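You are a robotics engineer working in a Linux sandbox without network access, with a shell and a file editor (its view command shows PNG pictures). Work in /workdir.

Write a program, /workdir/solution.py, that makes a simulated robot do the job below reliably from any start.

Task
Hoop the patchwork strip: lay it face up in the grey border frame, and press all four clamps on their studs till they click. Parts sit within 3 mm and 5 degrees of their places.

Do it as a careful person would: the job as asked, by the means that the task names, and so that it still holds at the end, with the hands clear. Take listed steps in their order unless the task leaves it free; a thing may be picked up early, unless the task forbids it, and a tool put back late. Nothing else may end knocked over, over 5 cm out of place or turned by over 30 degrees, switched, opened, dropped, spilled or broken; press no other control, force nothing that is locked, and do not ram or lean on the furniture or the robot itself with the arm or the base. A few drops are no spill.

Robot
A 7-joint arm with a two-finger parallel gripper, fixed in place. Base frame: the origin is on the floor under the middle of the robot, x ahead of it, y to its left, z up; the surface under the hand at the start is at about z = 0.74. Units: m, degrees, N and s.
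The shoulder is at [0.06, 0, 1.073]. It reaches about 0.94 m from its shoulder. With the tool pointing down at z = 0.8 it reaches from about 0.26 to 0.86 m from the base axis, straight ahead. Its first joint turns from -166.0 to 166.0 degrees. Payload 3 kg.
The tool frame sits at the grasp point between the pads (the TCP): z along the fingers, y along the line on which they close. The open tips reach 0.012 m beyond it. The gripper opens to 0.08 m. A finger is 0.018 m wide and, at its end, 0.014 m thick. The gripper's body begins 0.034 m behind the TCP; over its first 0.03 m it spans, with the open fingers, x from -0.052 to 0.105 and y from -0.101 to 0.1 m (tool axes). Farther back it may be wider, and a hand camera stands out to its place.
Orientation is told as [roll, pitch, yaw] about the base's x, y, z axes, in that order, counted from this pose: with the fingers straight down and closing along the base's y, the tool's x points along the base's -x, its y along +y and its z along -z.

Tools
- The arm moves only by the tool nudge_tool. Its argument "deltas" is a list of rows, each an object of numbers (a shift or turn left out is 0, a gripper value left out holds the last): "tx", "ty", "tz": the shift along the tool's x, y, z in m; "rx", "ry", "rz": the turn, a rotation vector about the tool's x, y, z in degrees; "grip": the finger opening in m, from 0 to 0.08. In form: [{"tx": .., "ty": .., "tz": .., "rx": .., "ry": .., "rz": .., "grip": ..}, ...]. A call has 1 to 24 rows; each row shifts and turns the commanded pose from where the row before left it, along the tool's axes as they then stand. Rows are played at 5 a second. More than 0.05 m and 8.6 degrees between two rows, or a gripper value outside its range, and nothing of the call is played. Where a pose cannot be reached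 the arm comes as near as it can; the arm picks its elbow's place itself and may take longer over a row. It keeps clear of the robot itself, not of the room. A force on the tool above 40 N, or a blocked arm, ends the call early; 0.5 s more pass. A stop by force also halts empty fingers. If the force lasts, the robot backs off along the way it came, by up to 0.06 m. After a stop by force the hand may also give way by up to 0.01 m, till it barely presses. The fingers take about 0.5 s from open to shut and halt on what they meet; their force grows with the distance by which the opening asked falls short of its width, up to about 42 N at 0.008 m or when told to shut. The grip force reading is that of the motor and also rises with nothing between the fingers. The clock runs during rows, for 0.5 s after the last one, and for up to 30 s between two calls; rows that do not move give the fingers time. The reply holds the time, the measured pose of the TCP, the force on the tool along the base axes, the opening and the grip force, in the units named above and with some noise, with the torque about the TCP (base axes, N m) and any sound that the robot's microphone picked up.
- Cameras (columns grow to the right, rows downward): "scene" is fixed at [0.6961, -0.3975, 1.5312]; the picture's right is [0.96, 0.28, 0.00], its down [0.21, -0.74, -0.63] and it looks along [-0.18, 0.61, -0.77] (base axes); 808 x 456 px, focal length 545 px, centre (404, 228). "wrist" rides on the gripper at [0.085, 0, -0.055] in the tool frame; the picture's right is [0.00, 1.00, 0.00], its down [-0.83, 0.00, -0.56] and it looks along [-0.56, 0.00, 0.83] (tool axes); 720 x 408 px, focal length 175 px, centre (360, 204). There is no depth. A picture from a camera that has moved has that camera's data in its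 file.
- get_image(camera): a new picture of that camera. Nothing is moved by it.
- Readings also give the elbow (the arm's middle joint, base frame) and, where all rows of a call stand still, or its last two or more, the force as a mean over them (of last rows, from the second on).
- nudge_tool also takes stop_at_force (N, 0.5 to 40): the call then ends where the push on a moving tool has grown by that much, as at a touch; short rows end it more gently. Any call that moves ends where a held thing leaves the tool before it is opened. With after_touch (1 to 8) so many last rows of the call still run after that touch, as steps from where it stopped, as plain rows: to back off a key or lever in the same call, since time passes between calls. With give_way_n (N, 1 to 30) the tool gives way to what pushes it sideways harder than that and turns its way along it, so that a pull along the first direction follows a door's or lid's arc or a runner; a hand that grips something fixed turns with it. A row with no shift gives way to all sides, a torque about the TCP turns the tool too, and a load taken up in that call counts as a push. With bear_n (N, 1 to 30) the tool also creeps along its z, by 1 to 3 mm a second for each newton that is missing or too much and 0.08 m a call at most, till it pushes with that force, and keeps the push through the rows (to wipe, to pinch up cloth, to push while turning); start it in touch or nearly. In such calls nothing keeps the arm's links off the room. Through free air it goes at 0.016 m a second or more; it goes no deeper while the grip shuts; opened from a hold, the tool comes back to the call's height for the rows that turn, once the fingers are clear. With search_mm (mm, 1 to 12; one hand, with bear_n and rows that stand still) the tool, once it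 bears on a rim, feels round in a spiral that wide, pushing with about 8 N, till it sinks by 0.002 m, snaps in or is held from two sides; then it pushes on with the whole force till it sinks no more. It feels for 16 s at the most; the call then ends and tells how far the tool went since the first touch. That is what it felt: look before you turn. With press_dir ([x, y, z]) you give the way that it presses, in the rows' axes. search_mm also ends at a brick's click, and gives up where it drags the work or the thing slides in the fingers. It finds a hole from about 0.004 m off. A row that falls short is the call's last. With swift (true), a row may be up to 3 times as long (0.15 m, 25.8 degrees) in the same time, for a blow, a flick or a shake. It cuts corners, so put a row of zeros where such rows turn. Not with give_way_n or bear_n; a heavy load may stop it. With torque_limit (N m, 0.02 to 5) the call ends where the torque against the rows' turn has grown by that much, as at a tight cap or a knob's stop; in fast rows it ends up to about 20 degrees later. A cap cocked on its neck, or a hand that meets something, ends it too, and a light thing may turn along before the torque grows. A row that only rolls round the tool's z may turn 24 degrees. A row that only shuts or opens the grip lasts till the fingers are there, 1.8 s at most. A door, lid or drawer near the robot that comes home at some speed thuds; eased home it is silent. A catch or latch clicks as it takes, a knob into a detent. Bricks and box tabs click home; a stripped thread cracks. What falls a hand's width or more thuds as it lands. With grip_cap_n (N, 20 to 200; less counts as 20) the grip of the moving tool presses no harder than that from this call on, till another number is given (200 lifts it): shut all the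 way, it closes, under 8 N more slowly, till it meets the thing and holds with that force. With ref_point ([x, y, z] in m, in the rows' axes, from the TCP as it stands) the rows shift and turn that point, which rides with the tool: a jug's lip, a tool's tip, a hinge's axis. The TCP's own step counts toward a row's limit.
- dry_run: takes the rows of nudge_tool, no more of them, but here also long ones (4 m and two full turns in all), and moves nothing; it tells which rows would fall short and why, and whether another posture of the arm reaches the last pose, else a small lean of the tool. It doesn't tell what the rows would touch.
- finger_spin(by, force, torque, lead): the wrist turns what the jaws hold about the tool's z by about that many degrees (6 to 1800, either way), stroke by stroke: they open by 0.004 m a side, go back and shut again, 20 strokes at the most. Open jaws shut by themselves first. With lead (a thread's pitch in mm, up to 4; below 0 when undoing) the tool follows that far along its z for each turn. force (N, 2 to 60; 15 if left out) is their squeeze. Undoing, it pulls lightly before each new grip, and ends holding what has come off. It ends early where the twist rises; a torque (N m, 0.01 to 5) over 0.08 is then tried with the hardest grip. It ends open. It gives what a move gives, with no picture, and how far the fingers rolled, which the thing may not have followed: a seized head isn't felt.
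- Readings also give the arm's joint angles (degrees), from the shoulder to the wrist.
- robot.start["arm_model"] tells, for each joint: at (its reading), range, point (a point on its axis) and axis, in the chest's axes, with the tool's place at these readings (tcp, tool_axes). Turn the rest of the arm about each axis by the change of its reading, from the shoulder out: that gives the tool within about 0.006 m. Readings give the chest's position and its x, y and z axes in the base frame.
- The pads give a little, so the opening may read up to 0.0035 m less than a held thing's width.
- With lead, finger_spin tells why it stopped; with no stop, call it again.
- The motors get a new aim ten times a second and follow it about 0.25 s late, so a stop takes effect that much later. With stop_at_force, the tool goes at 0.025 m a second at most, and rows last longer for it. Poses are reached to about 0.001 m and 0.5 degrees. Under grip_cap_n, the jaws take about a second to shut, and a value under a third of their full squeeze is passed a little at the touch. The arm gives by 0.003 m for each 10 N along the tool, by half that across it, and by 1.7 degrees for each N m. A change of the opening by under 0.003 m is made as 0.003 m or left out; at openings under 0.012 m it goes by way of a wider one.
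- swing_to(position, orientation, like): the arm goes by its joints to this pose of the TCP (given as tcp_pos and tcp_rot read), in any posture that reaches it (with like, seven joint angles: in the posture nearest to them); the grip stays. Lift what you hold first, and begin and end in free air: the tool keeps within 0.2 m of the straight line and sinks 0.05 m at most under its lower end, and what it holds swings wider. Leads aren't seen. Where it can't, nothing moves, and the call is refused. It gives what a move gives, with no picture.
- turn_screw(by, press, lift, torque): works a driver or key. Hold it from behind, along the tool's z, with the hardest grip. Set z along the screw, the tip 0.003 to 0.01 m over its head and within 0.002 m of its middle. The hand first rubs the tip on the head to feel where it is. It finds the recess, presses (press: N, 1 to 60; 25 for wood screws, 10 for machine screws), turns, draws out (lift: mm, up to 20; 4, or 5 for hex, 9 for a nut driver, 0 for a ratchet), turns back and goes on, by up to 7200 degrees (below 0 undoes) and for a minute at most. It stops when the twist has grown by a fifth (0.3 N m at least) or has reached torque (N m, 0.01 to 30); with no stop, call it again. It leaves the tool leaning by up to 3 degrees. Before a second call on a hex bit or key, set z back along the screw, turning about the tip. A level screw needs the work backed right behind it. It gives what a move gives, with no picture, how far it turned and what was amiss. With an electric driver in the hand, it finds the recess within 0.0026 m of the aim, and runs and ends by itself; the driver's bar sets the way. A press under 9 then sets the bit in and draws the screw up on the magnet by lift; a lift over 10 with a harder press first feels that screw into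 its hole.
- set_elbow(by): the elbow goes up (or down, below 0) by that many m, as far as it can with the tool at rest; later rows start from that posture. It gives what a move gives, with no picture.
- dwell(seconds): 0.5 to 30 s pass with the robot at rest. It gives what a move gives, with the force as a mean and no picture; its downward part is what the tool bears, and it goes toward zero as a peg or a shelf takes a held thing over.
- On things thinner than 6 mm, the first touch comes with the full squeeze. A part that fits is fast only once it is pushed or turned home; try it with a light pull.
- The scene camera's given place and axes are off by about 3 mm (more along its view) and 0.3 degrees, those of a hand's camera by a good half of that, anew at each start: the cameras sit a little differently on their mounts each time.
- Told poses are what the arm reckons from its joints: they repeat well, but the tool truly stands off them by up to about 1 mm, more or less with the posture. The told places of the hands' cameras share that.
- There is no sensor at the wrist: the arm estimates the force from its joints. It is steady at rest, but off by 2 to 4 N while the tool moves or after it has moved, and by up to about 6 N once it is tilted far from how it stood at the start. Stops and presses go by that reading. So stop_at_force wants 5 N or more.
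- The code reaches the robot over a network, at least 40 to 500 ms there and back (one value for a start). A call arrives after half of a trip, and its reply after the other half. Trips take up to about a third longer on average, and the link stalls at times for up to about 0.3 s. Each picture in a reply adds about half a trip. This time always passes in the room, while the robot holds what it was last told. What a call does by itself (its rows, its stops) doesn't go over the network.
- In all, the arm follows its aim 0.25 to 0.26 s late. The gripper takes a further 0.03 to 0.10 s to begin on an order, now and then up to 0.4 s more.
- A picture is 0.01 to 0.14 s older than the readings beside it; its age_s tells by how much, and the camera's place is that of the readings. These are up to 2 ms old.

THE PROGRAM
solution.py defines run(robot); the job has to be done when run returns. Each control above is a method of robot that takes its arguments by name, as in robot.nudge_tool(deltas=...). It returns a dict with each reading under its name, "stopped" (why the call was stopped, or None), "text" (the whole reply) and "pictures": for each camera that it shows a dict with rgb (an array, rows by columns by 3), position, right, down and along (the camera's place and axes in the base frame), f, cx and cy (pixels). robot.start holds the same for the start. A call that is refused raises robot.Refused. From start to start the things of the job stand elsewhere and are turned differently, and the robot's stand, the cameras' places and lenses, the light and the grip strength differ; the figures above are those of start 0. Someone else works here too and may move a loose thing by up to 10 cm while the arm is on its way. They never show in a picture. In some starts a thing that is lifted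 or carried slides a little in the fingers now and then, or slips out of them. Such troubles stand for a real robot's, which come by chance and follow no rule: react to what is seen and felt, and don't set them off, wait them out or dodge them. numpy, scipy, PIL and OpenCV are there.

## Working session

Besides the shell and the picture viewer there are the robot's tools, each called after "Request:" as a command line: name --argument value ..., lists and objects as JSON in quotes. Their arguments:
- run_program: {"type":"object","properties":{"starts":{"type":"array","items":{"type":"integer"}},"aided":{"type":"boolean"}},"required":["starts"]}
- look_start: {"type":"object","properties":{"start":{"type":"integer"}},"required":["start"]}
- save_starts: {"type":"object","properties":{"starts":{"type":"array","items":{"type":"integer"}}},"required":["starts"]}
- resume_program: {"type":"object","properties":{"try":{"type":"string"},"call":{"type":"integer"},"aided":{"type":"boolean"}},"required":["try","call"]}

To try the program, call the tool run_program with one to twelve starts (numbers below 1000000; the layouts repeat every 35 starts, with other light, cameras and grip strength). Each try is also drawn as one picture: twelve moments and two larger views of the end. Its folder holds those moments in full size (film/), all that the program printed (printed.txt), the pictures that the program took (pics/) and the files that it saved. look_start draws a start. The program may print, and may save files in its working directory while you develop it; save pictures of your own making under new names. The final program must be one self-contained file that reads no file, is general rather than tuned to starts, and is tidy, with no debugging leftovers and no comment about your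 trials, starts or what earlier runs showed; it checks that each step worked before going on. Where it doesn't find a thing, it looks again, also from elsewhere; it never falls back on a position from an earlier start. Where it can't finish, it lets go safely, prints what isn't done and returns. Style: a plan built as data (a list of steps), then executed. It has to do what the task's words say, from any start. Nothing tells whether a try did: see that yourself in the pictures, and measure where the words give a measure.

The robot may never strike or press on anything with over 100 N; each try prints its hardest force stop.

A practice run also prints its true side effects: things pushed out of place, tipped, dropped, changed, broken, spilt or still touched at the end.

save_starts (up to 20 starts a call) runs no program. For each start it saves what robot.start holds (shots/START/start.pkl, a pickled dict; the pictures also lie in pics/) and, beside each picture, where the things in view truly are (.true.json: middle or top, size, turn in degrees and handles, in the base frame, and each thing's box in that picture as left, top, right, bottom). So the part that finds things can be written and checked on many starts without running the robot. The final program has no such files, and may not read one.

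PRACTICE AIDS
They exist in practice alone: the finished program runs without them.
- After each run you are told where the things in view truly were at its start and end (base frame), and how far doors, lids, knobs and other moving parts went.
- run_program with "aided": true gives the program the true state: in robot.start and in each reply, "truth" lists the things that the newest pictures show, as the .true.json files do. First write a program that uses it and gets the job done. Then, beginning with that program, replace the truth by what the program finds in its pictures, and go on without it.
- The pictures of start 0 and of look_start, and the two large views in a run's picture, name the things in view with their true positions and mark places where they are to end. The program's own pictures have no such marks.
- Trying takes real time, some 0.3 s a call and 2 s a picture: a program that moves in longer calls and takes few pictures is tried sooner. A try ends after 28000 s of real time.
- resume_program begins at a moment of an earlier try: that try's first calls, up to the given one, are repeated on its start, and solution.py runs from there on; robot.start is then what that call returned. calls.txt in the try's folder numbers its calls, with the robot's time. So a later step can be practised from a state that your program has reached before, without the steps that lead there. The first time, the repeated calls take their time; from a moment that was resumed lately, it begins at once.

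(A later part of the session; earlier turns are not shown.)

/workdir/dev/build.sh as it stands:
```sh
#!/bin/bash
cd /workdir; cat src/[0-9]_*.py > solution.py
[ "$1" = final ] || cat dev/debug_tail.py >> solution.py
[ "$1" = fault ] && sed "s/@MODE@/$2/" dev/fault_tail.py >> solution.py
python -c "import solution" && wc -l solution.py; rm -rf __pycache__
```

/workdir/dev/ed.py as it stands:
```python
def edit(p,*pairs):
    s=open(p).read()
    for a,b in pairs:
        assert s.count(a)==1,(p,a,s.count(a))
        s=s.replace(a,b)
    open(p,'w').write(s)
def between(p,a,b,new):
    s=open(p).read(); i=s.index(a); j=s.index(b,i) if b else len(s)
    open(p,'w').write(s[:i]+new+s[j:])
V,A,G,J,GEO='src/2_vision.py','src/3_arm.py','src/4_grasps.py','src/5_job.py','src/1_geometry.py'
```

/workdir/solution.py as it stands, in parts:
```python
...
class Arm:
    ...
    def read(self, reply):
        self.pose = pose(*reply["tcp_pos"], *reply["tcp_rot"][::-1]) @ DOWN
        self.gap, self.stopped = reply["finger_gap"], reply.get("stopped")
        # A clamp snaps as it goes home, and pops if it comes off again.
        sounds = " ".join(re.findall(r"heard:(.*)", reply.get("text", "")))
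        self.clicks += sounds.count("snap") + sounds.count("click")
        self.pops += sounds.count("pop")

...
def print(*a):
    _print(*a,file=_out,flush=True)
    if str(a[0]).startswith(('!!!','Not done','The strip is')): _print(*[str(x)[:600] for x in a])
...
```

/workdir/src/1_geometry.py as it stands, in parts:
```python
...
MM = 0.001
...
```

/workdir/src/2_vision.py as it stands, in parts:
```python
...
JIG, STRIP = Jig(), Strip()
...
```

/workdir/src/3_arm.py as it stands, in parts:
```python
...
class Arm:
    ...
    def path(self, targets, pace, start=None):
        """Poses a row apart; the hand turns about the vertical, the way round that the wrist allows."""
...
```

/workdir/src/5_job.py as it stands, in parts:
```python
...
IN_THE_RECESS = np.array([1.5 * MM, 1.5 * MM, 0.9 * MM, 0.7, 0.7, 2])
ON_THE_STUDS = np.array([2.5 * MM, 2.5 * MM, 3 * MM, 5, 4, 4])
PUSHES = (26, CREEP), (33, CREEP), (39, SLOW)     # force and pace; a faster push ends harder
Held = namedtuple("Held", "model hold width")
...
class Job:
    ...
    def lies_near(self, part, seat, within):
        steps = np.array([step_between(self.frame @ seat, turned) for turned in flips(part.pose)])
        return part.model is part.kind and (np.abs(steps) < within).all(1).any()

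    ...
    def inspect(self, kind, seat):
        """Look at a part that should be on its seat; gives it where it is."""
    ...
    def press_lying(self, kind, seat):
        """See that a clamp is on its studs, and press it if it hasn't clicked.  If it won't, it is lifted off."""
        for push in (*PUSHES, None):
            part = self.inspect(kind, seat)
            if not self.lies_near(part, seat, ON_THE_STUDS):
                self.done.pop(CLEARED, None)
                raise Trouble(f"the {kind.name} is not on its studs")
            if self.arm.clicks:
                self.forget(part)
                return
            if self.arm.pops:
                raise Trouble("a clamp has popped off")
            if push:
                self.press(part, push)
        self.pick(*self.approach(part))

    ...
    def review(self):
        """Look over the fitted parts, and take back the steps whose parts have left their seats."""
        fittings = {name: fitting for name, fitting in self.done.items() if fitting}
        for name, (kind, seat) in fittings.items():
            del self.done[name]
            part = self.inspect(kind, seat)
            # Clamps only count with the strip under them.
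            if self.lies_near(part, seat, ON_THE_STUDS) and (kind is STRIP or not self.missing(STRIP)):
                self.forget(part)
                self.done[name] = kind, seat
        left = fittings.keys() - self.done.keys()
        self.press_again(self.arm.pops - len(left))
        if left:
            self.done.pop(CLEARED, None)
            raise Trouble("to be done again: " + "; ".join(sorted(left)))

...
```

```bash
cd /workdir; python - <<'E'
import sys; sys.path.insert(0,'dev')
from ed import *
edit(J,
('''ON_THE_STUDS = np.array([2.5 * MM, 2.5 * MM, 3 * MM, 5, 4, 4])
''','''ON_THE_STUDS = np.array([5 * MM, 5 * MM, 3 * MM, 5, 4, 6])
CLICKED_ON = 2 * ON_THE_STUDS                     # a click, with no pop since, outweighs small doubts of the eye
'''),
('''            part = self.inspect(kind, seat)
            if not self.lies_near(part, seat, ON_THE_STUDS):
''','''            part = self.inspect(kind, seat)
            if not self.lies_near(part, seat, CLICKED_ON if self.arm.clicks > self.arm.pops else ON_THE_STUDS):
'''),
('''        fittings = {name: fitting for name, fitting in self.done.items() if fitting}
''','''        fittings = {name: fitting for name, fitting in self.done.items() if fitting}
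        within = ON_THE_STUDS if self.arm.pops else CLICKED_ON
'''),
('if self.lies_near(part, seat, ON_THE_STUDS) and (kind is STRIP','if self.lies_near(part, seat, within) and (kind is STRIP'))
E
dev/build.sh; f=runs/051_start126/log.txt; grep -n "MEASURED\|!!!\|=====\|heard" $f | sed 's/ J\[[^]]*\]~[-0-9]*//' | cut -c1-150 | sed -n 8,60p
```

```text
1576 solution.py
131:===== press on the near long clamp
140:   MEASURED long clamp (219.1,-112.5,-11.4) y139.8 t0.0
148:!!!!! 143.8 the arm was stopped: stopped in row 6: the held thing left the tool; the commanded pose is now the measured one
150:===== press on the near long clamp
189:   MEASURED long clamp on its side (76.9,-91.3,-7.5) y8.3 t0.3
197:   MEASURED long clamp on its side (76.3,-91.2,-7.2) y-171.6 t0.1
243:   MEASURED long clamp (-160.3,-159.8,-11.4) y25.2 t0.1
311:!!!!! 418.2 the long clamp did not click
313:===== press on the near long clamp
323:   MEASURED long clamp (-120.1,-160.3,-11.6) y-160.2 t0.1
335:450.1 press_held/press/lower/follow n22 [26] [0.5801, 0.1876, 0.7729] [0.2, 0.3, 89.5] e[-0.8, 0.1, 27.1]/0.2 F[-4.4, -4.4, 0.2] g0.0211/50.2 hear
343:===== press on the left short clamp
350:   MEASURED short clamp (-263.3,67.1,-11.2) y8.5 t0.1
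362:488.0 press_held/press/lower/follow n22 [26] [0.6144, 0.2743, 0.7736] [0.3, 0.2, -0.6] e[0.1, 0.7, 27.5]/0.5 F[-1.3, -1.6, 0.7] g0.0208/50.0 heard
369:===== press on the right short clamp
377:   MEASURED short clamp (154.8,231.4,-11.1) y126.5 t0.0
391:528.5 press_held/press/lower/follow n22 [33] [0.6141, 0.1011, 0.7721] [0.1, -0.1, -90.0] e[0.8, -0.1, 27.5]/0.4 F[-3.8, -4.4, 3.9] g0.0416/50.3 he
398:===== see that everything is still in place
420:===== take the hand away
422:!!! clicks 4 pops 0 searches 1 smooth 2 aside 4 drag 0 tip-press 0 turned 2
```

Request:
run_program --starts '[128,134,135,136,137,138,139,140,141,142,143,144]'

```text
start 128: the program ran to its end; ended at 246 s after 137 calls; force stops 0; side effects: none; picture: runs/052_start128/film.png
truly, at the start (base frame, m): patchwork strip middle [0.753, -0.113, 0.766], turned -90.0 degrees; long frame clamp middle [0.818, 0.131, 0.747], turned 151.0 degrees; long frame clamp middle [0.44, -0.259, 0.747], turned -69.0 degrees; short frame clamp middle [0.6, 0.045, 0.747], turned 163.0 degrees; short frame clamp middle [0.728, -0.342, 0.747], turned 91.0 degrees; thumb nut middle [0.58, -0.443, 0.762], turned -90.0 degrees
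truly, at the end (base frame, m): patchwork strip middle [0.613, -0.113, 0.756], turned -90.0 degrees; long frame clamp middle [0.579, -0.114, 0.765], turned 90.0 degrees; long frame clamp middle [0.647, -0.114, 0.765], turned -90.0 degrees; short frame clamp middle [0.613, -0.027, 0.765], turned 90.0 degrees; short frame clamp middle [0.612, -0.2, 0.765], turned 89.0 degrees; border frame middle [0.613, -0.114, 0.758], turned -90.0 degrees; number ring middle [0.632, -0.443, 0.76], turned -90.0 degrees; thumb nut middle [0.58, -0.443, 0.762], turned -90.0 degrees; tension spring middle [0.684, -0.443, 0.766], turned -90.0 degrees; parts board middle [0.658, -0.443, 0.752], turned 0.0 degrees; spring cup middle [0.736, -0.443, 0.76], turned -90.0 degrees; tensioner block middle [0.648, -0.583, 0.788], turned -90.0 degrees
!!! clicks 4 pops 0 searches 0 smooth 3 aside 0 drag 0 tip-press 0 turned 0
The strip is hooped.

start 134: the program ran to its end; ended at 382 s after 188 calls; force stops 0; side effects: none; picture: runs/052_start134/film.png
truly, at the start (base frame, m): patchwork strip middle [0.753, 0.187, 0.766], turned -90.0 degrees; long frame clamp middle [0.633, 0.409, 0.747], turned -66.0 degrees; long frame clamp middle [0.444, 0.283, 0.747], turned 82.0 degrees; short frame clamp middle [0.514, 0.288, 0.747], turned -45.0 degrees; short frame clamp middle [0.589, 0.028, 0.747], turned -38.0 degrees; thumb nut middle [0.58, -0.143, 0.762], turned -90.0 degrees; number ring middle [0.632, -0.143, 0.76], turned -90.0 degrees; tension spring middle [0.684, -0.143, 0.766], turned -90.0 degrees; parts board middle [0.658, -0.143, 0.752], turned 0.0 degrees; spring cup middle [0.736, -0.143, 0.76], turned -90.0 degrees; tensioner block middle [0.648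, -0.283, 0.788], turned -90.0 degrees; border frame middle [0.613, 0.187, 0.758], turned -90.0 degrees; rusty disc middle [0.758, -0.293, 0.742], turned -90.0 degrees
truly, at the end (base frame, m): patchwork strip middle [0.613, 0.187, 0.756], turned -91.0 degrees; long frame clamp middle [0.647, 0.187, 0.765], turned -90.0 degrees; long frame clamp middle [0.579, 0.187, 0.765], turned 90.0 degrees; short frame clamp middle [0.614, 0.273, 0.765], turned -89.0 degrees; short frame clamp middle [0.613, 0.1, 0.765], turned -90.0 degrees; border frame middle [0.613, 0.187, 0.758], turned -90.0 degrees; number ring middle [0.632, -0.143, 0.76], turned -90.0 degrees; thumb nut middle [0.58, -0.143, 0.762], turned -90.0 degrees; tension spring middle [0.684, -0.143, 0.766], turned -90.0 degrees; parts board middle [0.658, -0.143, 0.752], turned 0.0 degrees; spring cup middle [0.736, -0.143, 0.76], turned -90.0 degrees; tensioner block middle [0.648, -0.283, 0.788], turned -90.0 degrees
!!!!! 179.4 the arm was stopped: stopped in row 6: the held thing left the tool; the commanded pose is now the measured one
!!!!! 290.8 the fingers did not close on the short clamp
!!! clicks 4 pops 0 searches 1 smooth 4 aside 1 drag 0 tip-press 0 turned 0
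The strip is hooped.

start 135: the program ran to its end; ended at 262 s after 142 calls; force stops 0; side effects: none; picture: runs/052_start135/film.png
truly, at the start (base frame, m): patchwork strip middle [0.753, 0.187, 0.766], turned -90.0 degrees; long frame clamp middle [0.465, 0.348, 0.747], turned 11.0 degrees; long frame clamp middle [0.691, -0.074, 0.747], turned -168.0 degrees; short frame clamp middle [0.74, 0.39, 0.747], turned 63.0 degrees; short frame clamp middle [0.493, 0.274, 0.747], turned -16.0 degrees; border frame middle [0.613, 0.187, 0.758], turned -90.0 degrees
truly, at the end (base frame, m): patchwork strip middle [0.614, 0.187, 0.756], turned -90.0 degrees; long frame clamp middle [0.648, 0.187, 0.765], turned -90.0 degrees; long frame clamp middle [0.58, 0.187, 0.765], turned -90.0 degrees; short frame clamp middle [0.614, 0.1, 0.765], turned 91.0 degrees; short frame clamp middle [0.613, 0.273, 0.765], turned -90.0 degrees; border frame middle [0.614, 0.187, 0.758], turned -90.0 degrees; number ring middle [0.632, -0.143, 0.76], turned -90.0 degrees; thumb nut middle [0.58, -0.143, 0.762], turned -90.0 degrees; tension spring middle [0.684, -0.143, 0.766], turned -90.0 degrees; parts board middle [0.658, -0.143, 0.752], turned 0.0 degrees; spring cup middle [0.736, -0.143, 0.76], turned -90.0 degrees; tensioner block middle [0.648, -0.283, 0.788], turned -90.0 degrees
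!!! clicks 4 pops 0 searches 1 smooth 2 aside 1 drag 0 tip-press 0 turned 0
The strip is hooped.

start 136: the program ran to its end; ended at 312 s after 148 calls; force stops 0; side effects: none; picture: runs/052_start136/film.png
truly, at the start (base frame, m): patchwork strip middle [0.753, 0.087, 0.766], turned -90.0 degrees; long frame clamp middle [0.769, 0.263, 0.747], turned -170.0 degrees; long frame clamp middle [0.851, -0.043, 0.747], turned 86.0 degrees; short frame clamp middle [0.826, 0.199, 0.747], turned 160.0 degrees; short frame clamp middle [0.667, -0.063, 0.747], turned -19.0 degrees
truly, at the end (base frame, m): patchwork strip middle [0.614, 0.087, 0.756], turned -90.0 degrees; long frame clamp middle [0.648, 0.087, 0.765], turned 90.0 degrees; long frame clamp middle [0.58, 0.087, 0.765], turned 90.0 degrees; short frame clamp middle [0.614, 0.001, 0.765], turned 90.0 degrees; short frame clamp middle [0.613, 0.174, 0.765], turned 90.0 degrees; border frame middle [0.614, 0.087, 0.758], turned -90.0 degrees; number ring middle [0.632, -0.243, 0.76], turned -90.0 degrees; thumb nut middle [0.58, -0.243, 0.762], turned -90.0 degrees; tension spring middle [0.684, -0.243, 0.766], turned -90.0 degrees; parts board middle [0.658, -0.243, 0.752], turned 0.0 degrees; spring cup middle [0.736, -0.243, 0.76], turned -90.0 degrees; tensioner block middle [0.648, -0.383, 0.788], turned -90.0 degrees
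!!! clicks 4 pops 0 searches 3 smooth 2 aside 1 drag 0 tip-press 0 turned 0
The strip is hooped.

start 137: the program ran to its end; ended at 234 s after 126 calls; force stops 0; side effects: none; picture: runs/052_start137/film.png
truly, at the start (base frame, m): patchwork strip middle [0.753, 0.087, 0.766], turned -90.0 degrees; long frame clamp middle [0.717, 0.39, 0.747], turned -164.0 degrees; long frame clamp middle [0.653, -0.104, 0.747], turned 161.0 degrees; short frame clamp middle [0.487, 0.15, 0.747], turned -20.0 degrees; short frame clamp middle [0.532, -0.096, 0.747], turned -134.0 degrees
truly, at the end (base frame, m): patchwork strip middle [0.614, 0.087, 0.756], turned -90.0 degrees; long frame clamp middle [0.58, 0.086, 0.765], turned 90.0 degrees; long frame clamp middle [0.648, 0.086, 0.765], turned 90.0 degrees; short frame clamp middle [0.614, 0.173, 0.765], turned -89.0 degrees; short frame clamp middle [0.614, 0.0, 0.765], turned -91.0 degrees; border frame middle [0.614, 0.086, 0.758], turned -90.0 degrees; number ring middle [0.632, -0.243, 0.76], turned -90.0 degrees; thumb nut middle [0.58, -0.243, 0.762], turned -90.0 degrees; tension spring middle [0.684, -0.243, 0.766], turned -90.0 degrees; parts board middle [0.658, -0.243, 0.752], turned 0.0 degrees; spring cup middle [0.736, -0.243, 0.76], turned -90.0 degrees; tensioner block middle [0.648, -0.383, 0.788], turned -90.0 degrees
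!!! clicks 4 pops 0 searches 2 smooth 2 aside 0 drag 0 tip-press 0 turned 0
The strip is hooped.

start 138: the program ran to its end; ended at 266 s after 152 calls; force stops 0; side effects: none; picture: runs/052_start138/film.png
truly, at the start (base frame, m): patchwork strip middle [0.753, 0.087, 0.766], turned -90.0 degrees; long frame clamp middle [0.618, 0.33, 0.747], turned 85.0 degrees; long frame clamp middle [0.476, -0.088, 0.747], turned -162.0 degrees; short frame clamp middle [0.859, 0.257, 0.747], turned 97.0 degrees; short frame clamp middle [0.721, -0.074, 0.747], turned 66.0 degrees; thumb nut middle [0.58, -0.243, 0.762], turned -90.0 degrees; number ring middle [0.632, -0.243, 0.76], turned -90.0 degrees; tension spring middle [0.684, -0.243, 0.766], turned -90.0 degrees; parts board middle [0.658, -0.243, 0.752], turned 0.0 degrees; spring cup middle [0.736, -0.243, 0.76], turned -90.0 degrees; tensioner block middle [0.648, -0.383, 0.788], turned -90.0 degrees; border frame middle [0.613, 0.087, 0.758], turned -90.0 degrees
truly, at the end (base frame, m): patchwork strip middle [0.614, 0.087, 0.756], turned -90.0 degrees; long frame clamp middle [0.58, 0.087, 0.765], turned 90.0 degrees; long frame clamp middle [0.648, 0.087, 0.765], turned -90.0 degrees; short frame clamp middle [0.614, 0.0, 0.765], turned 91.0 degrees; short frame clamp middle [0.614, 0.173, 0.765], turned 90.0 degrees; border frame middle [0.614, 0.087, 0.758], turned -90.0 degrees; number ring middle [0.632, -0.243, 0.76], turned -90.0 degrees; thumb nut middle [0.58, -0.243, 0.762], turned -90.0 degrees; tension spring middle [0.684, -0.243, 0.766], turned -90.0 degrees; parts board middle [0.658, -0.243, 0.752], turned 0.0 degrees; spring cup middle [0.736, -0.243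, 0.76], turned -90.0 degrees; tensioner block middle [0.648, -0.383, 0.788], turned -90.0 degrees
!!!!! 90.9 the fingers did not close on the long clamp
!!! clicks 4 pops 0 searches 2 smooth 2 aside 1 drag 0 tip-press 0 turned 0
The strip is hooped.

start 139: the program ran to its end; ended at 260 s after 140 calls; force stops 0; side effects: none; picture: runs/052_start139/film.png
truly, at the start (base frame, m): patchwork strip middle [0.753, 0.287, 0.766], turned -90.0 degrees; long frame clamp middle [0.512, 0.392, 0.747], turned 107.0 degrees; long frame clamp middle [0.392, 0.249, 0.747], turned 133.0 degrees; short frame clamp middle [0.71, 0.565, 0.747], turned -163.0 degrees; short frame clamp middle [0.818, 0.193, 0.747], turned -153.0 degrees; border frame middle [0.613, 0.287, 0.758], turned -90.0 degrees; thumb nut middle [0.58, -0.043, 0.762], turned -90.0 degrees; number ring middle [0.632, -0.043, 0.76], turned -90.0 degrees
truly, at the end (base frame, m): patchwork strip middle [0.613, 0.288, 0.756], turned -90.0 degrees; long frame clamp middle [0.647, 0.288, 0.765], turned 90.0 degrees; long frame clamp middle [0.579, 0.288, 0.765], turned 90.0 degrees; short frame clamp middle [0.612, 0.201, 0.765], turned 90.0 degrees; short frame clamp middle [0.614, 0.374, 0.765], turned -90.0 degrees; border frame middle [0.613, 0.288, 0.758], turned -90.0 degrees; number ring middle [0.632, -0.043, 0.76], turned -90.0 degrees; thumb nut middle [0.58, -0.043, 0.762], turned -90.0 degrees; tension spring middle [0.684, -0.043, 0.766], turned -90.0 degrees; parts board middle [0.658, -0.043, 0.752], turned 0.0 degrees; spring cup middle [0.736, -0.043, 0.76], turned -90.0 degrees; tensioner block middle [0.648, -0.183, 0.788], turned -90.0 degrees
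!!! clicks 4 pops 0 searches 1 smooth 0 aside 2 drag 0 tip-press 0 turned 0
The strip is hooped.

start 140: the program ran to its end; ended at 268 s after 155 calls; force stops 0; side effects: none; picture: runs/052_start140/film.png
truly, at the start (base frame, m): patchwork strip middle [0.753, 0.187, 0.766], turned -90.0 degrees; long frame clamp middle [0.755, 0.402, 0.747], turned -30.0 degrees; long frame clamp middle [0.622, -0.051, 0.747], turned 145.0 degrees; short frame clamp middle [0.643, 0.386, 0.747], turned 150.0 degrees; short frame clamp middle [0.856, 0.039, 0.747], turned 47.0 degrees; thumb nut middle [0.58, -0.143, 0.762], turned -90.0 degrees; number ring middle [0.632, -0.143, 0.76], turned -90.0 degrees; tension spring middle [0.684, -0.143, 0.766], turned -90.0 degrees; parts board middle [0.658, -0.143, 0.752], turned 0.0 degrees; tensioner block middle [0.648, -0.283, 0.788], turned -90.0 degrees; spring cup middle [0.736, -0.143, 0.76], turned -90.0 degrees; border frame middle [0.613, 0.187, 0.758], turned -90.0 degrees; rusty disc middle [0.758, -0.293, 0.742], turned -90.0 degrees
truly, at the end (base frame, m): patchwork strip middle [0.614, 0.187, 0.756], turned -90.0 degrees; long frame clamp middle [0.579, 0.186, 0.765], turned -90.0 degrees; long frame clamp middle [0.647, 0.187, 0.765], turned 90.0 degrees; short frame clamp middle [0.613, 0.273, 0.765], turned 91.0 degrees; short frame clamp middle [0.614, 0.1, 0.765], turned 89.0 degrees; border frame middle [0.613, 0.187, 0.758], turned -90.0 degrees; number ring middle [0.632, -0.143, 0.76], turned -90.0 degrees; thumb nut middle [0.58, -0.143, 0.762], turned -90.0 degrees; tension spring middle [0.684, -0.143, 0.766], turned -90.0 degrees; parts board middle [0.658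, -0.143, 0.752], turned 0.0 degrees; spring cup middle [0.736, -0.143, 0.76], turned -90.0 degrees; tensioner block middle [0.648, -0.283, 0.788], turned -90.0 degrees
!!!!! 129.8 the arm was stopped: stopped in row 6: the held thing left the tool; the commanded pose is now the measured one
!!! clicks 4 pops 0 searches 0 smooth 2 aside 1 drag 0 tip-press 0 turned 0
The strip is hooped.

start 141: the program ran to its end; ended at 217 s after 129 calls; force stops 0; side effects: none; picture: runs/052_start141/film.png
truly, at the start (base frame, m): patchwork strip middle [0.753, 0.287, 0.766], turned -90.0 degrees; long frame clamp middle [0.828, 0.287, 0.747], turned 82.0 degrees; long frame clamp middle [0.68, 0.089, 0.747], turned -107.0 degrees; short frame clamp middle [0.388, 0.325, 0.747], turned 147.0 degrees; short frame clamp middle [0.767, 0.072, 0.747], turned 42.0 degrees; border frame middle [0.613, 0.287, 0.758], turned -90.0 degrees
truly, at the end (base frame, m): patchwork strip middle [0.613, 0.288, 0.756], turned -90.0 degrees; long frame clamp middle [0.579, 0.287, 0.765], turned 90.0 degrees; long frame clamp middle [0.647, 0.287, 0.765], turned -90.0 degrees; short frame clamp middle [0.613, 0.373, 0.765], turned 89.0 degrees; short frame clamp middle [0.612, 0.2, 0.765], turned 89.0 degrees; border frame middle [0.613, 0.287, 0.758], turned -90.0 degrees; number ring middle [0.632, -0.043, 0.76], turned -90.0 degrees; thumb nut middle [0.58, -0.043, 0.762], turned -90.0 degrees; tension spring middle [0.684, -0.043, 0.766], turned -90.0 degrees; parts board middle [0.658, -0.043, 0.752], turned 0.0 degrees; spring cup middle [0.736, -0.043, 0.76], turned -90.0 degrees; tensioner block middle [0.648, -0.183, 0.788], turned -90.0 degrees
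!!!!! 110.7 the arm was stopped: stopped in row 6: the held thing left the tool; the commanded pose is now the measured one
!!! clicks 4 pops 0 searches 0 smooth 0 aside 1 drag 0 tip-press 0 turned 0
The strip is hooped.

start 142: the program ran to its end; ended at 238 s after 125 calls; force stops 0; side effects: none; picture: runs/052_start142/film.png
truly, at the start (base frame, m): patchwork strip middle [0.803, 0.287, 0.766], turned -90.0 degrees; long frame clamp middle [0.737, 0.49, 0.747], turned -2.0 degrees; long frame clamp middle [0.696, 0.099, 0.747], turned -116.0 degrees; short frame clamp middle [0.589, 0.523, 0.747], turned -90.0 degrees; short frame clamp middle [0.782, 0.119, 0.747], turned 122.0 degrees; border frame middle [0.663, 0.287, 0.758], turned -90.0 degrees
truly, at the end (base frame, m): patchwork strip middle [0.663, 0.288, 0.756], turned -90.0 degrees; long frame clamp middle [0.629, 0.288, 0.765], turned -90.0 degrees; long frame clamp middle [0.697, 0.288, 0.765], turned -90.0 degrees; short frame clamp middle [0.663, 0.201, 0.765], turned -89.0 degrees; short frame clamp middle [0.663, 0.374, 0.765], turned 90.0 degrees; border frame middle [0.663, 0.288, 0.758], turned -90.0 degrees; number ring middle [0.682, -0.043, 0.76], turned -90.0 degrees; thumb nut middle [0.63, -0.043, 0.762], turned -90.0 degrees; tension spring middle [0.734, -0.043, 0.766], turned -90.0 degrees; parts board middle [0.708, -0.043, 0.752], turned 0.0 degrees; spring cup middle [0.786, -0.043, 0.76], turned -90.0 degrees; tensioner block middle [0.698, -0.183, 0.788], turned -90.0 degrees
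!!! clicks 4 pops 0 searches 0 smooth 0 aside 1 drag 0 tip-press 0 turned 0
The strip is hooped.

start 143: the program ran to its end; ended at 205 s after 116 calls; force stops 0; side effects: none; picture: runs/052_start143/film.png
truly, at the start (base frame, m): patchwork strip middle [0.753, 0.087, 0.766], turned -90.0 degrees; long frame clamp middle [0.784, 0.307, 0.747], turned 167.0 degrees; long frame clamp middle [0.584, -0.108, 0.747], turned 69.0 degrees; short frame clamp middle [0.603, 0.225, 0.747], turned 93.0 degrees; short frame clamp middle [0.696, -0.099, 0.747], turned 70.0 degrees
truly, at the end (base frame, m): patchwork strip middle [0.613, 0.089, 0.756], turned -90.0 degrees; long frame clamp middle [0.579, 0.088, 0.765], turned 90.0 degrees; long frame clamp middle [0.647, 0.088, 0.765], turned 90.0 degrees; short frame clamp middle [0.613, 0.174, 0.765], turned 91.0 degrees; short frame clamp middle [0.614, 0.001, 0.765], turned 91.0 degrees; border frame middle [0.613, 0.088, 0.758], turned -90.0 degrees; number ring middle [0.632, -0.243, 0.76], turned -90.0 degrees; thumb nut middle [0.58, -0.243, 0.762], turned -90.0 degrees; tension spring middle [0.684, -0.243, 0.766], turned -90.0 degrees; parts board middle [0.658, -0.243, 0.752], turned 0.0 degrees; spring cup middle [0.736, -0.243, 0.76], turned -90.0 degrees; tensioner block middle [0.648, -0.383, 0.788], turned -90.0 degrees
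!!! clicks 4 pops 0 searches 1 smooth 1 aside 0 drag 0 tip-press 0 turned 0
The strip is hooped.

start 144: the program ran to its end; ended at 239 s after 131 calls; force stops 0; side effects: none; picture: runs/052_start144/film.png
truly, at the start (base frame, m): patchwork strip middle [0.753, 0.337, 0.766], turned -90.0 degrees; long frame clamp middle [0.707, 0.588, 0.747], turned 178.0 degrees; long frame clamp middle [0.576, 0.123, 0.747], turned -160.0 degrees; short frame clamp middle [0.421, 0.383, 0.747], turned 63.0 degrees; short frame clamp middle [0.753, 0.18, 0.747], turned 18.0 degrees; border frame middle [0.613, 0.337, 0.758], turned -90.0 degrees
truly, at the end (base frame, m): patchwork strip middle [0.613, 0.337, 0.756], turned -90.0 degrees; long frame clamp middle [0.58, 0.336, 0.765], turned 90.0 degrees; long frame clamp middle [0.648, 0.336, 0.765], turned -90.0 degrees; short frame clamp middle [0.614, 0.423, 0.765], turned 90.0 degrees; short frame clamp middle [0.614, 0.25, 0.765], turned 90.0 degrees; border frame middle [0.614, 0.336, 0.758], turned -90.0 degrees; number ring middle [0.632, 0.007, 0.76], turned -90.0 degrees; thumb nut middle [0.58, 0.007, 0.762], turned -90.0 degrees; tension spring middle [0.684, 0.007, 0.766], turned -90.0 degrees; parts board middle [0.658, 0.007, 0.752], turned 0.0 degrees; spring cup middle [0.736, 0.007, 0.76], turned -90.0 degrees; tensioner block middle [0.648, -0.133, 0.788], turned -90.0 degrees
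!!!!! 121.6 the arm was stopped: stopped in row 5: the held thing left the tool; the commanded pose is now the measured one
!!! clicks 4 pops 0 searches 1 smooth 0 aside 1 drag 0 tip-press 0 turned 0
The strip is hooped.
```

```bash
cd /workdir && dev/build.sh final && wc -l solution.py && awk 'length>120' solution.py | head && python -c "import ast;ast.parse(open('solution.py').read());print('ok')" && grep -n "open(\|pickle\|truth\|imwrite\|debug" solution.py | head -20
```

```text
1494 solution.py
1494 solution.py
ok
```

```bash
cd /workdir && sed -n 1,520p solution.py
```

```text
"""Hoop a patchwork strip: lay it in the border frame and snap the four clamps on.

The scene camera shows roughly where things are.  The hand camera then measures each part
before it is taken, and again in the fingers together with the frame before it is put down.
Poses are 4 x 4 matrices in the base frame; a part's x runs along it and its z points up.
The jig's origin is the middle of the frame's top, with y toward the strip's rest.
"""
import contextlib
import functools
import itertools
import re
from collections import Counter, namedtuple

import cv2
import numpy as np
from scipy.spatial.transform import Rotation

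MM = 0.001
UP = np.array([0.0, 0.0, 1.0])


# ---------------------------------------------------------------------------- geometry

def pose(x=0.0, y=0.0, z=0.0, yaw=0.0, pitch=0.0, roll=0.0):
    out = np.eye(4)
    out[:3, :3] = Rotation.from_euler("xyz", [roll, pitch, yaw], degrees=True).as_matrix()
    out[:3, 3] = x, y, z
    return out


def twists(steps):
    """Poses from rows of (shift, rotation vector in degrees)."""
    steps = np.atleast_2d(steps)
    out = np.tile(np.eye(4), (len(steps), 1, 1))
    out[:, :3, :3] = Rotation.from_rotvec(steps[:, 3:], degrees=True).as_matrix()
    out[:, :3, 3] = steps[:, :3]
    return out


def step_between(a, b):
    """The shift and rotation vector that lead from pose a to pose b, in a's axes."""
    step = np.linalg.inv(a) @ b
    return np.r_[step[:3, 3], Rotation.from_matrix(step[:3, :3]).as_rotvec(degrees=True)]


def placed(poses, points):
    return points @ np.swapaxes(poses[..., :3, :3], -1, -2) + poses[..., None, :3, 3]


def shifted(start, by):
    out = start.copy()
    out[..., :3, 3] += by
    return out


def at_height(start, z):
    return shifted(start, UP * (z - start[2, 3]))


def yaw_of(part):
    return np.degrees(np.arctan2(part[1, 0], part[0, 0]))


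def level(part):
    return pose(*part[:3, 3], yaw_of(part))


def tilt_of(part):
    return np.degrees(np.arccos(min(1.0, abs(part[2, 2]))))


def apart(a, b):
    return np.linalg.norm(a[..., :2, 3] - b[..., :2, 3], axis=-1)


def dot(a, b):
    return (a * b).sum(-1)


def unit(vectors):
    return vectors / np.linalg.norm(vectors, axis=-1, keepdims=True)


def grid(*axes):
    return np.array(list(itertools.product(*axes)), float)


class Box(namedtuple("Box", "pose half")):
    @classmethod
    def spanning(cls, xs, ys, zs):
        ends = np.array([xs, ys, zs]) * MM
        return cls(pose(*ends.mean(1)), np.abs(ends[:, 1] - ends[:, 0]) / 2)

    def moved(self, by):
        return Box(by @ self.pose, self.half)

    def corners(self):
        return placed(self.pose, grid(*[(-1, 1)] * 3) * self.half)

    def top(self):
        return self.corners()[:, 2].max()

    def bottom(self):
        return self.corners()[:, 2].min()

    def edge_points(self, spacing, faces=2):
        """Points on the box's edges, or with faces=1 all over its surface."""
        cube = grid(*[np.linspace(-1, 1, int(2 * h / spacing) + 2) for h in self.half])
        return placed(self.pose, cube[(np.abs(cube) == 1).sum(1) >= faces] * self.half)

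    def distance(self, points):
        """Signed distance of points from the box."""
        beyond = np.abs((points - self.pose[:3, 3]) @ self.pose[:3, :3]) - self.half
        return np.linalg.norm(np.maximum(beyond, 0), axis=-1) + np.minimum(beyond.max(-1), 0)

    def covers(self, points, margin=0.0):
        """Whether points lie over or under the box."""
        beyond = np.abs((points - self.pose[:3, 3]) @ self.pose[:3, :3]) - self.half
        return (beyond[..., :2] < margin).all(-1)


def clearance(points, boxes):
    return min(box.distance(points).min() for box in boxes)


def ramp(value, low, high):
    return np.clip((value - low) / (high - low), 0, 1)


# ---------------------------------------------------------------------------- the workplace

TABLE_Z = 0.740
FRAME_Z = TABLE_Z + 18 * MM
STUD_HEIGHT = 8 * MM

BENCH = Box.spanning((-550, 420), (-370, 410), (-60, -18))
BOARD = Box.spanning((-124, 124), (-71, 184), (-18, -9))
FRAME = Box.spanning((-100, 100), (-48, 48), (-9, 0))
RECESS = Box.spanning((-81, 81), (-28, 28), (-9, -3))
STOPS = [Box.spanning((-70, 70), (49 * s, 58 * s), (-9, -2)) for s in (1, -1)] + [
    Box.spanning((101 * s, 110 * s), (-30, 30), (-9, -2)) for s in (1, -1)]
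STUDS = [Box.spanning((x - 3, x + 3), (y - 3, y + 3), (0, 8))
         for x, y in np.r_[grid((-40, 40), (-34.5, 34.5)), grid((-87, 87), (-11, 11))]]
RESTS = [Box.spanning((37 * s, 47 * s), (120, 160), (-9, 7)) for s in (1, -1)]
STRIP_REST = pose(0, 140 * MM, 8.5 * MM)
FLOORS = [FRAME_Z + box.top() for box in (BENCH, BOARD, RECESS, FRAME, RESTS[0])]
# The neighbouring job's parts and its leaning instruction card, and the railing behind the bench.
KEEP_OUT = [Box.spanning((297, 365), (-70, 160), (-18, 20)),
            Box.spanning((430, 700), (-80, 170), (-18, 90)),
            Box.spanning((0, 450), (0, 250), (0, 370)).moved(pose(0.255, 0.207, -0.018, roll=-23)),
            Box.spanning((255, 700), (207, 420), (-18, 0)),
            Box.spanning((-900, 900), (410, 600), (-18, 500))]


class Ground:
    """A map of the heights that loose parts can lie on; each box replaces what was there before it."""
    size = 3000

    def __init__(self, boxes):
        self.heights = np.full((self.size, self.size), TABLE_Z, np.float32)
        for box in boxes:
            cv2.fillConvexPoly(self.heights, cv2.convexHull(self.cells(box.corners())), box.top())

    def cells(self, points):
        return np.clip(np.round(points[..., :2] / MM) + self.size / 2, 0, self.size - 1).astype(np.int32)

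    def doubt(self, model, poses):
        """How much it speaks against poses that the part would be sunk into something, or float."""
        points = placed(poses, model.underside)
        x, y = np.moveaxis(self.cells(points), -1, 0)
        sunk = (self.heights[y, x] - points[..., 2]).max(-1)
        return 0.4 * ramp(sunk, 1.5 * MM, 8 * MM) + 0.25 * ramp(-sunk, 1.5 * MM, 10 * MM)


FINGERTIP = 12 * MM
PALM = Box.spanning((-52, 40), (-101, 101), (-130, -34))
HAND_BULK = [PALM, Box.spanning((40, 72), (-30, 30), (-100, -33)), Box.spanning((72, 107), (-30, 30), (-100, -50)),
             Box.spanning((-90, 90), (-90, 90), (-300, -110))]


def fingers(gap):
    """Both fingers at an opening, in the tool's frame: tips, flaring middles and roots."""
    inner = gap / MM / 2
    return [Box.spanning((-9, 9), (s * inner, s * (inner + thick)), zs) for s in (1, -1)
            for thick, zs in ((14.5, (-5, 12)), (21, (-13, -5)), (27, (-34, -13)))]


@functools.lru_cache(maxsize=None)
def hand_points(gap):
    return np.vstack([box.edge_points(5 * MM, faces=1 if box.pose[2, 3] > 0 else 2) for box in fingers(gap)]
                     + [box.edge_points(20 * MM) for box in HAND_BULK])


# ---------------------------------------------------------------------------- how things look

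WHITE, BLUE, RED = (0.92, 0.90, 0.84), (0.17, 0.24, 0.48), (0.70, 0.21, 0.19)
TEAL, YELLOW = (0.17, 0.43, 0.47), (0.86, 0.73, 0.27)
WOOD, BROWN, DARK_GREY, GREY = (0.84, 0.73, 0.53), (0.36, 0.22, 0.14), (0.31, 0.32, 0.34), (0.55,) * 3


def opponent(rgb):
    """Colours as brightness and two stressed colour differences."""
    mix = np.array([[0.3, 1.5, 0], [0.3, -1.5, 1.2], [0.3, 0, -1.2]], np.float32)
    return np.asarray(rgb, np.float32) @ mix


def line(start, end, face=UP, other_face=-UP, spacing=2.5 * MM):
    """Edge samples as (point, direction, normals of the two faces that meet there)."""
    start, end = np.array(start), np.array(end)
    length = np.linalg.norm(end - start)
    count = max(2, round(length / spacing))
    return [(start + (end - start) * (i + 0.5) / count, (end - start) / length, face, other_face)
            for i in range(count)]


def circle(x, y, z, radius):
    turns = np.linspace(0, 2 * np.pi, 20, endpoint=False)
    return [((x + radius * c, y + radius * s, z), (-s, c, 0), UP, 0 * UP)
            for c, s in zip(np.cos(turns), np.sin(turns))]


def box_lines(box):
    samples, axes = [], np.eye(3)
    for along, (s, t) in itertools.product(range(3), grid((-1, 1), (-1, 1))):
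        a, b = s * axes[along - 1], t * axes[along - 2]
        middle, half = box.pose[:3, 3] + (a + b) * box.half, axes[along] * (box.half - MM)
        samples += line(middle - half, middle + half, a, b)
    return samples


def underside(box):
    points = Box(box.pose, box.half - (3 * MM, 3 * MM, 0)).edge_points(5 * MM, faces=1)
    return points[points[:, 2] == points[:, 2].min()]


class Model:
    """A thing's looks: spots with the colour that they should show, and edges.

    It is sought where the picture's key layer responds, and found where the likeness passes the threshold.
    Its key colour has to be more vivid than the palest value, which tells an orange clamp from bare wood.
    """
    layer, faintest, palest = "colour", 0.004, 0.0

    def paint(self, eyes):
        return self.colours[None]

    def outline(self, eye):
        """Printed lines and the edges that bound the thing, seen from a place in its own frame."""
        points, directions, face, other_face = np.swapaxes(self.edges, 0, 1)
        shown = (((eye - points) * face).sum(1) > 0) != (((eye - points) * other_face).sum(1) > 0)
        return points[shown], directions[shown]


class Jig(Model):
    key, threshold = "wood", 0.6

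    def __init__(self):
        spots = np.r_[grid(np.linspace(-140, 140, 15), np.linspace(-87, 203, 15), [-18]),
                      grid(np.linspace(-105, 105, 15), np.linspace(-54, 54, 9), [-18])] * MM
        colours = np.tile(GREY, (len(spots), 1))
        window = Box.spanning((-72, 72), (-20, 20), (-10, -9))
        for box, colour in [(BOARD, WOOD), *[(s, BROWN) for s in STOPS], (FRAME, DARK_GREY), (window, WOOD)]:
            inside = (np.abs(spots - box.pose[:3, 3]) <= box.half)[:, :2].all(1)
            spots[inside, 2], colours[inside] = box.pose[2, 3] + box.half[2], colour
        bare = (np.abs(spots - STRIP_REST[:3, 3])[:, :2] > (0.095, 0.04)).any(1)
        self.spots, self.colours = spots[bare], opponent(colours[bare])
        self.key_spots = spots[bare & (colours == WOOD).all(1)]
        # Only beside its corners does the frame stand out against the wood.
        edges = np.array(box_lines(FRAME))
        x, y = np.abs(edges[:, 0, :2].T) / MM
        studs = [e for stud in STUDS for e in circle(*stud.pose[:2, 3], 7 * MM, 3 * MM)[::2]]
        self.edges = np.r_[edges[((x > 73) & (x < 95)) | ((y > 32) & (y < 43))], studs]


# How a part is taken: the fingertips' heights over its underside (the best first), the hand's most lean, the grip
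# asked for, how far from its middle it may be held to be seated, and how far it then goes down past the studs.
Handling = namedtuple("Handling", "tip_heights lean opening force off_centre descent")


class Strip(Model):
    name, count, key, threshold = "strip", 1, "yellow", 0.7
    box = Box.spanning((-80, 80), (-27.5, 27.5), (-1.5, 1.5))
    handling = Handling(tip_heights=(-1.5 * MM,), lean=20, opening=0.052, force=20, off_centre=20 * MM,
                        descent=11 * MM)

    def __init__(self):
        self.shapes, self.turn, self.underside = (self,), pose(), underside(self.box)
        length, _, top = self.box.half
        patch, border = length / 3, 19.8 * MM
        self.spots = grid(np.linspace(-0.077, 0.077, 30), np.linspace(-0.024, 0.024, 9), [top])
        x, y = np.abs(self.spots[:, :2].T)
        colours = np.array([YELLOW, TEAL, RED])[(x // patch).astype(int)]
        colours[y > border * (x % patch) / patch] = WHITE
        colours[y > border] = BLUE
        self.colours, self.key_spots = opponent(colours), self.spots[(colours == YELLOW).all(1)]
        edges = []
        for side in (border, -border):
            edges += line((-length, side, top), (length, side, top))
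            for end, n in grid((patch, -patch), range(3)):
                edges += line((end * n, 0, top), (end * (n + 1), side, top))[1:-1]
                if n < 2:
                    edges += line((end * (n + 1), 0, top), (end * (n + 1), side, top))[1:-1]
        self.edges = np.array(edges)


class Clamp(Model):
    """A clamp in one of its shapes; the turn leads from lying flat to that."""
    count, threshold, faintest, palest = 2, 0.66, 0.015, 0.48

    @classmethod
    def in_all_shapes(cls, name, **sizes):
        ways = ("", pose()), (" on its side", pose(roll=90)), (" on its end", pose(pitch=-90))
        shapes = tuple(cls(name + words, turn, **sizes) for words, turn in ways)
        for shape in shapes:
            shape.shapes = shapes
        return shapes[0]

    def __init__(self, name, turn, layer, length, hole):
        self.name, self.turn, self.layer, self.key = name, turn, layer, layer
        half = np.abs(turn[:3, :3] @ (length, 22 * MM, 14 * MM)) / 2
        self.box, height = Box(np.eye(4), half), 2 * half[2]
        tip_heights = (height - 12 * MM,) if half[2] > half[0] else (3 * MM, 0.5 * MM, height - 5.5 * MM)
        self.handling = Handling(tip_heights, lean=40, opening=0, force=60, off_centre=4 * MM + length / 10,
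                                 descent=STUD_HEIGHT)
        self.key_spots = grid(np.linspace(-0.9, 0.9, 9), (-0.6, 0, 0.6), [1]) * half
        rims = [Box(np.eye(4), half + (grow, grow, 0)).edge_points(0.012) for grow in (-1.5 * MM, 2 * MM, 5 * MM)]
        self.spots = np.vstack([self.key_spots, *rims])
        holes = np.array([edge for x in (hole, -hole) for edge in circle(x, 0, 7 * MM, 3.5 * MM)])
        self.edges = np.r_[box_lines(self.box), np.r_[holes, holes * (1, -1, -1)] @ turn[:3, :3].T]
        # The top is lighter than the sides, so its edges show like printed lines.
        self.edges[self.edges[:, 0, 2] > half[2] - 0.1 * MM, 2:] = UP, -UP
        self.underside = underside(self.box)
        if tilt_of(turn) == 0:
            x, y = self.underside[:, :2].T
            self.underside = self.underside[np.hypot(np.abs(x) - hole, y) > 6 * MM]

    def paint(self, eyes):
        """1 where the line of sight through a spot meets the clamp's top, less on its sides, else 0."""
        rays = self.spots - eyes[:, None]
        with np.errstate(divide="ignore", invalid="ignore"):
            a, b = [(s * self.box.half - eyes[:, None]) / rays for s in (-1, 1)]
        entry = np.minimum(a, b)
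        met = entry.max(-1) <= np.maximum(a, b).min(-1)
        return (met * np.where(entry.argmax(-1) == 2, 1, 0.6))[..., None].astype(np.float32)


JIG, STRIP = Jig(), Strip()
LONG = Clamp.in_all_shapes("long clamp", layer="orange", length=120 * MM, hole=40 * MM)
SHORT = Clamp.in_all_shapes("short clamp", layer="teal", length=42 * MM, hole=11 * MM)


class Part(namedtuple("Part", "model pose")):
    @property
    def kind(self):
        return self.model.shapes[0]

    @property
    def box(self):
        return self.model.box.moved(self.pose)

    @property
    def stands(self):
        return self.model.box.half[2] > self.model.box.half[0]

    @property
    def touch_spot(self):
        """The middle of the top, but a little downhill on a slope: fingertips touch it with their uphill edge."""
        normal = self.pose[:3, 2]
        downhill = normal * (1, 1, 0) / max(0.1, np.hypot(*normal[:2]))
        return shifted(self.pose, self.model.box.half[2] * normal + 9 * MM * downhill)

    def as_shape(self, shape):
        """The same thing in the same place, told in another shape's axes."""
        return Part(shape, self.pose @ self.model.turn @ np.linalg.inv(shape.turn))

    def uprightest(self):
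        return min(map(self.as_shape, self.model.shapes), key=lambda part: tilt_of(part.pose))

    def resting(self, shape):
        """A guess at the thing after a fall: level in that shape, on or beside the jig."""
        return Part(shape, at_height(level(self.pose), FRAME_Z + shape.box.half[2] - self.kind.box.half[2]))

    def is_same(self, other):
        return self.kind is other.kind and self.box.covers(other.pose[:3, 3], 9 * MM)


# ---------------------------------------------------------------------------- pictures

Fit = namedtuple("Fit", "pose support")
# How far a fit may leave its prior: shifts and turns in the thing's own axes.
LYING_FLAT = (2 * MM, 2 * MM, 0.4 * MM, 0.3, 0.3, 2)
LYING_ANY_WAY = (2 * MM, 2 * MM, 2 * MM, 4, 4, 2)
AS_PUT_DOWN = (4 * MM, 4 * MM, 0.4 * MM, 0.3, 0.3, 4)
IN_ITS_STOPS = (1.5 * MM, 1.5 * MM, 0.4 * MM, 0.15, 0.15, 0.7)


def strongest(fits):
    return max(fits, key=lambda fit: fit.support)


class View:
    """One picture with its camera; whatever lies behind the blocking boxes is left out."""

    def __init__(self, picture, correction=0.0, blockers=()):
        self.camera = picture.get("camera")
        self.axes = np.column_stack([picture[k] for k in ("right", "down", "along")])
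        self.eye = np.asarray(picture["position"], float) + correction
        self.focal, self.centre = picture["f"], np.array([picture["cx"], picture["cy"]]) - 0.5
        self.random = np.random.default_rng(0)
        self.layers = self.colour_layers(np.asarray(picture["rgb"], np.float32) / 255)
        self.clear = np.ones(self.layers["orange"].shape, np.uint8)
        for box in blockers:
            self.block(box)

    @staticmethod
    def colour_layers(rgb):
        high, low = rgb.max(2), rgb.min(2)
        greys = rgb[(high - low < 0.2 * high) & (high > 0.25) & (high < 0.9)]
        if len(greys):
            cast = np.median(greys / greys.mean(1, keepdims=True), axis=0)
            rgb = rgb / cast
        r, g, b = np.moveaxis(rgb, 2, 0)
        warm, golden = (r - g) / (r + g + 0.02), (g - b) / (g + b + 0.02)
        cool = g - r - 0.5 * np.abs(g - b)
        return {"colour": opponent(rgb),
                "light": opponent(rgb ** 2.2),
                "soft": cv2.GaussianBlur(opponent(np.sqrt(rgb + 0.02)), None, 1.0),
                "orange": ramp(warm, 0.04, 0.24) * ramp(r, 0.3, 0.55) * ramp(golden, 0.03, 0.12),
                "teal": np.maximum(ramp(cool / (g + r + 0.05), 0.04, 0.3), ramp(cool, 0.03, 0.12)),
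                "yellow": ramp(golden, 0.2, 0.4) * ramp(-warm, -0.16, -0.1) * ramp(r, 0.3, 0.5),
                "wood": ramp(golden, 0.04, 0.12) * ramp(-warm, -0.16, -0.1) * ramp(warm, -0.01, 0.02)}

    def block(self, box):
        points = Box(box.pose, box.half + 1.5 * MM).edge_points(0.005)
        points = points[(points - self.eye) @ self.axes[:, 2] > 5 * MM]
        if len(points) > 2:
            cv2.fillConvexPoly(self.clear, cv2.convexHull(self.pixels(points).astype(np.int32)), 0)

    def pixels(self, points):
        seen = (points - self.eye) @ self.axes
        return self.centre + self.focal * seen[..., :2] / np.maximum(seen[..., 2:], 1e-3)

    def sample(self, layer, pixels):
        values = cv2.remap(self.layers[layer], pixels.astype(np.float32), None, cv2.INTER_LINEAR)
        return values.reshape(*pixels.shape[:2], -1)

    def shows(self, pixels):
        return cv2.remap(self.clear, pixels.astype(np.float32), None, cv2.INTER_NEAREST) > 0

    def likeness(self, model, poses):
        """For each pose, how well the picture correlates with the model's paint."""
        scores = []
        for batch in np.array_split(poses, len(poses) // 500 + 1):
            pixels = self.pixels(placed(batch, model.spots))
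            weight = self.shows(pixels)[..., None].astype(np.float32)
            count = weight.sum(1, keepdims=True) + 1e-3
            eyes = np.einsum("nji,nj->ni", batch[:, :3, :3], self.eye - batch[:, :3, 3])
            got, want = [weight * (v - (weight * v).sum(1, keepdims=True) / count)
                         for v in (self.sample(model.layer, pixels), model.paint(eyes))]
            count = count.ravel()
            spread = ((got ** 2).sum((1, 2)) + model.faintest * count) * (want ** 2).sum((1, 2))
            scores.append((got * want).sum((1, 2)) / np.sqrt(spread + 1e-6)
                          * np.minimum(1, count / (0.7 * len(model.spots))))
        return np.concatenate(scores)

    def admits(self, model, at, allowed):
        """Whether a pose lies in the allowed region, and the model's key colour is vivid enough there."""
        pixels = self.pixels(placed(at[None], model.key_spots))
        response = self.sample(model.key, pixels)[..., 0] * self.shows(pixels)
        return allowed(at[None, :3, 3])[0] and np.percentile(response, 85) >= model.palest

    def crispness(self, model, poses):
        """For each pose, how much of the model's outline lies on edges in the picture."""
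        points, directions = model.outline(placed(np.linalg.inv(poses[0]), self.eye[None])[0])
        pixels, normals = self.projected_edges(poses, points, directions)
        change = self.sample("soft", pixels + 1.5 * normals) - self.sample("soft", pixels - 1.5 * normals)
        change = np.linalg.norm(change, axis=-1)
        shown = self.shows(pixels)
        return (shown * change / (change + 0.1)).sum(1) / (shown.sum(1) + 10)

    def climb(self, judge, model, starts, spread, depth=0.0, rounds=12, tries=40):
        """Improve poses by ever smaller random steps, in their own axes and along the line of sight."""
        best = np.array(starts)
        for scale in np.geomspace(1, 0.06, rounds):
            noise = self.random.normal(size=(len(best), tries, 7)) * scale
            noise[:, 0] = 0
            trials = best[:, None] @ twists(noise[..., :6].reshape(-1, 6) * spread).reshape(-1, tries, 4, 4)
            sight = self.eye - trials[..., :3, 3]
            trials = shifted(trials, sight / sight[..., 2:] * noise[..., 6:] * depth)
            scores = judge(model, trials.reshape(-1, 4, 4)).reshape(-1, tries)
            best = trials[np.arange(len(best)), scores.argmax(1)]
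        order = np.argsort(-scores.max(1))
        return best[order], scores.max(1)[order]

    def search(self, model, height, allowed, hints=(), seeds=2500, keep=10):
        """Level poses at a height that look like the model, with their scores, the best first."""
        rows, columns = np.nonzero((self.layers[model.key] > 0.3) & (self.clear > 0))
        rays = np.c_[(np.c_[columns, rows] - self.centre) / self.focal, np.ones(len(rows))] @ self.axes.T
        rays = rays[rays[:, 2] < -0.2 * np.linalg.norm(rays, axis=1)]
        points = self.eye + rays * (height + model.key_spots[0, 2] - self.eye[2]) / rays[:, 2:]
        points = points[allowed(points)]
        if not len(points):
            return []
        # Thin them to an even grid, so that near things get no more seeds than far ones.
        points = points[np.unique(np.round(points[:, :2] / (3 * MM)), axis=0, return_index=True)[1]]
        poses = twists(np.c_[np.zeros((seeds, 5)), self.random.uniform(-180, 180, seeds)])
        anchors = np.einsum("nij,nj->ni", poses[:, :3, :3], self.random.choice(model.key_spots, seeds))
        poses[:, :3, 3] = self.random.choice(points, seeds) - anchors
        size = np.abs(model.spots[:, 0]).max()
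        starts = []
        for candidate in poses[np.argsort(-self.likeness(model, poses))[:seeds // 8]]:
            if len(starts) < keep and all(apart(candidate, s) > size / 3 for s in starts):
                starts.append(candidate)
        found, spread = [], (size / 6, size / 8, 0, 0, 0, 14)
        for candidate, score in zip(*self.climb(self.likeness, model, [*hints, *starts], spread)):
            if self.admits(model, candidate, allowed) and all(apart(candidate, f) > size / 3 for f, _ in found):
                found.append((candidate, score))
        return found

    def examine(self, model, expected, allowed, ground):
```

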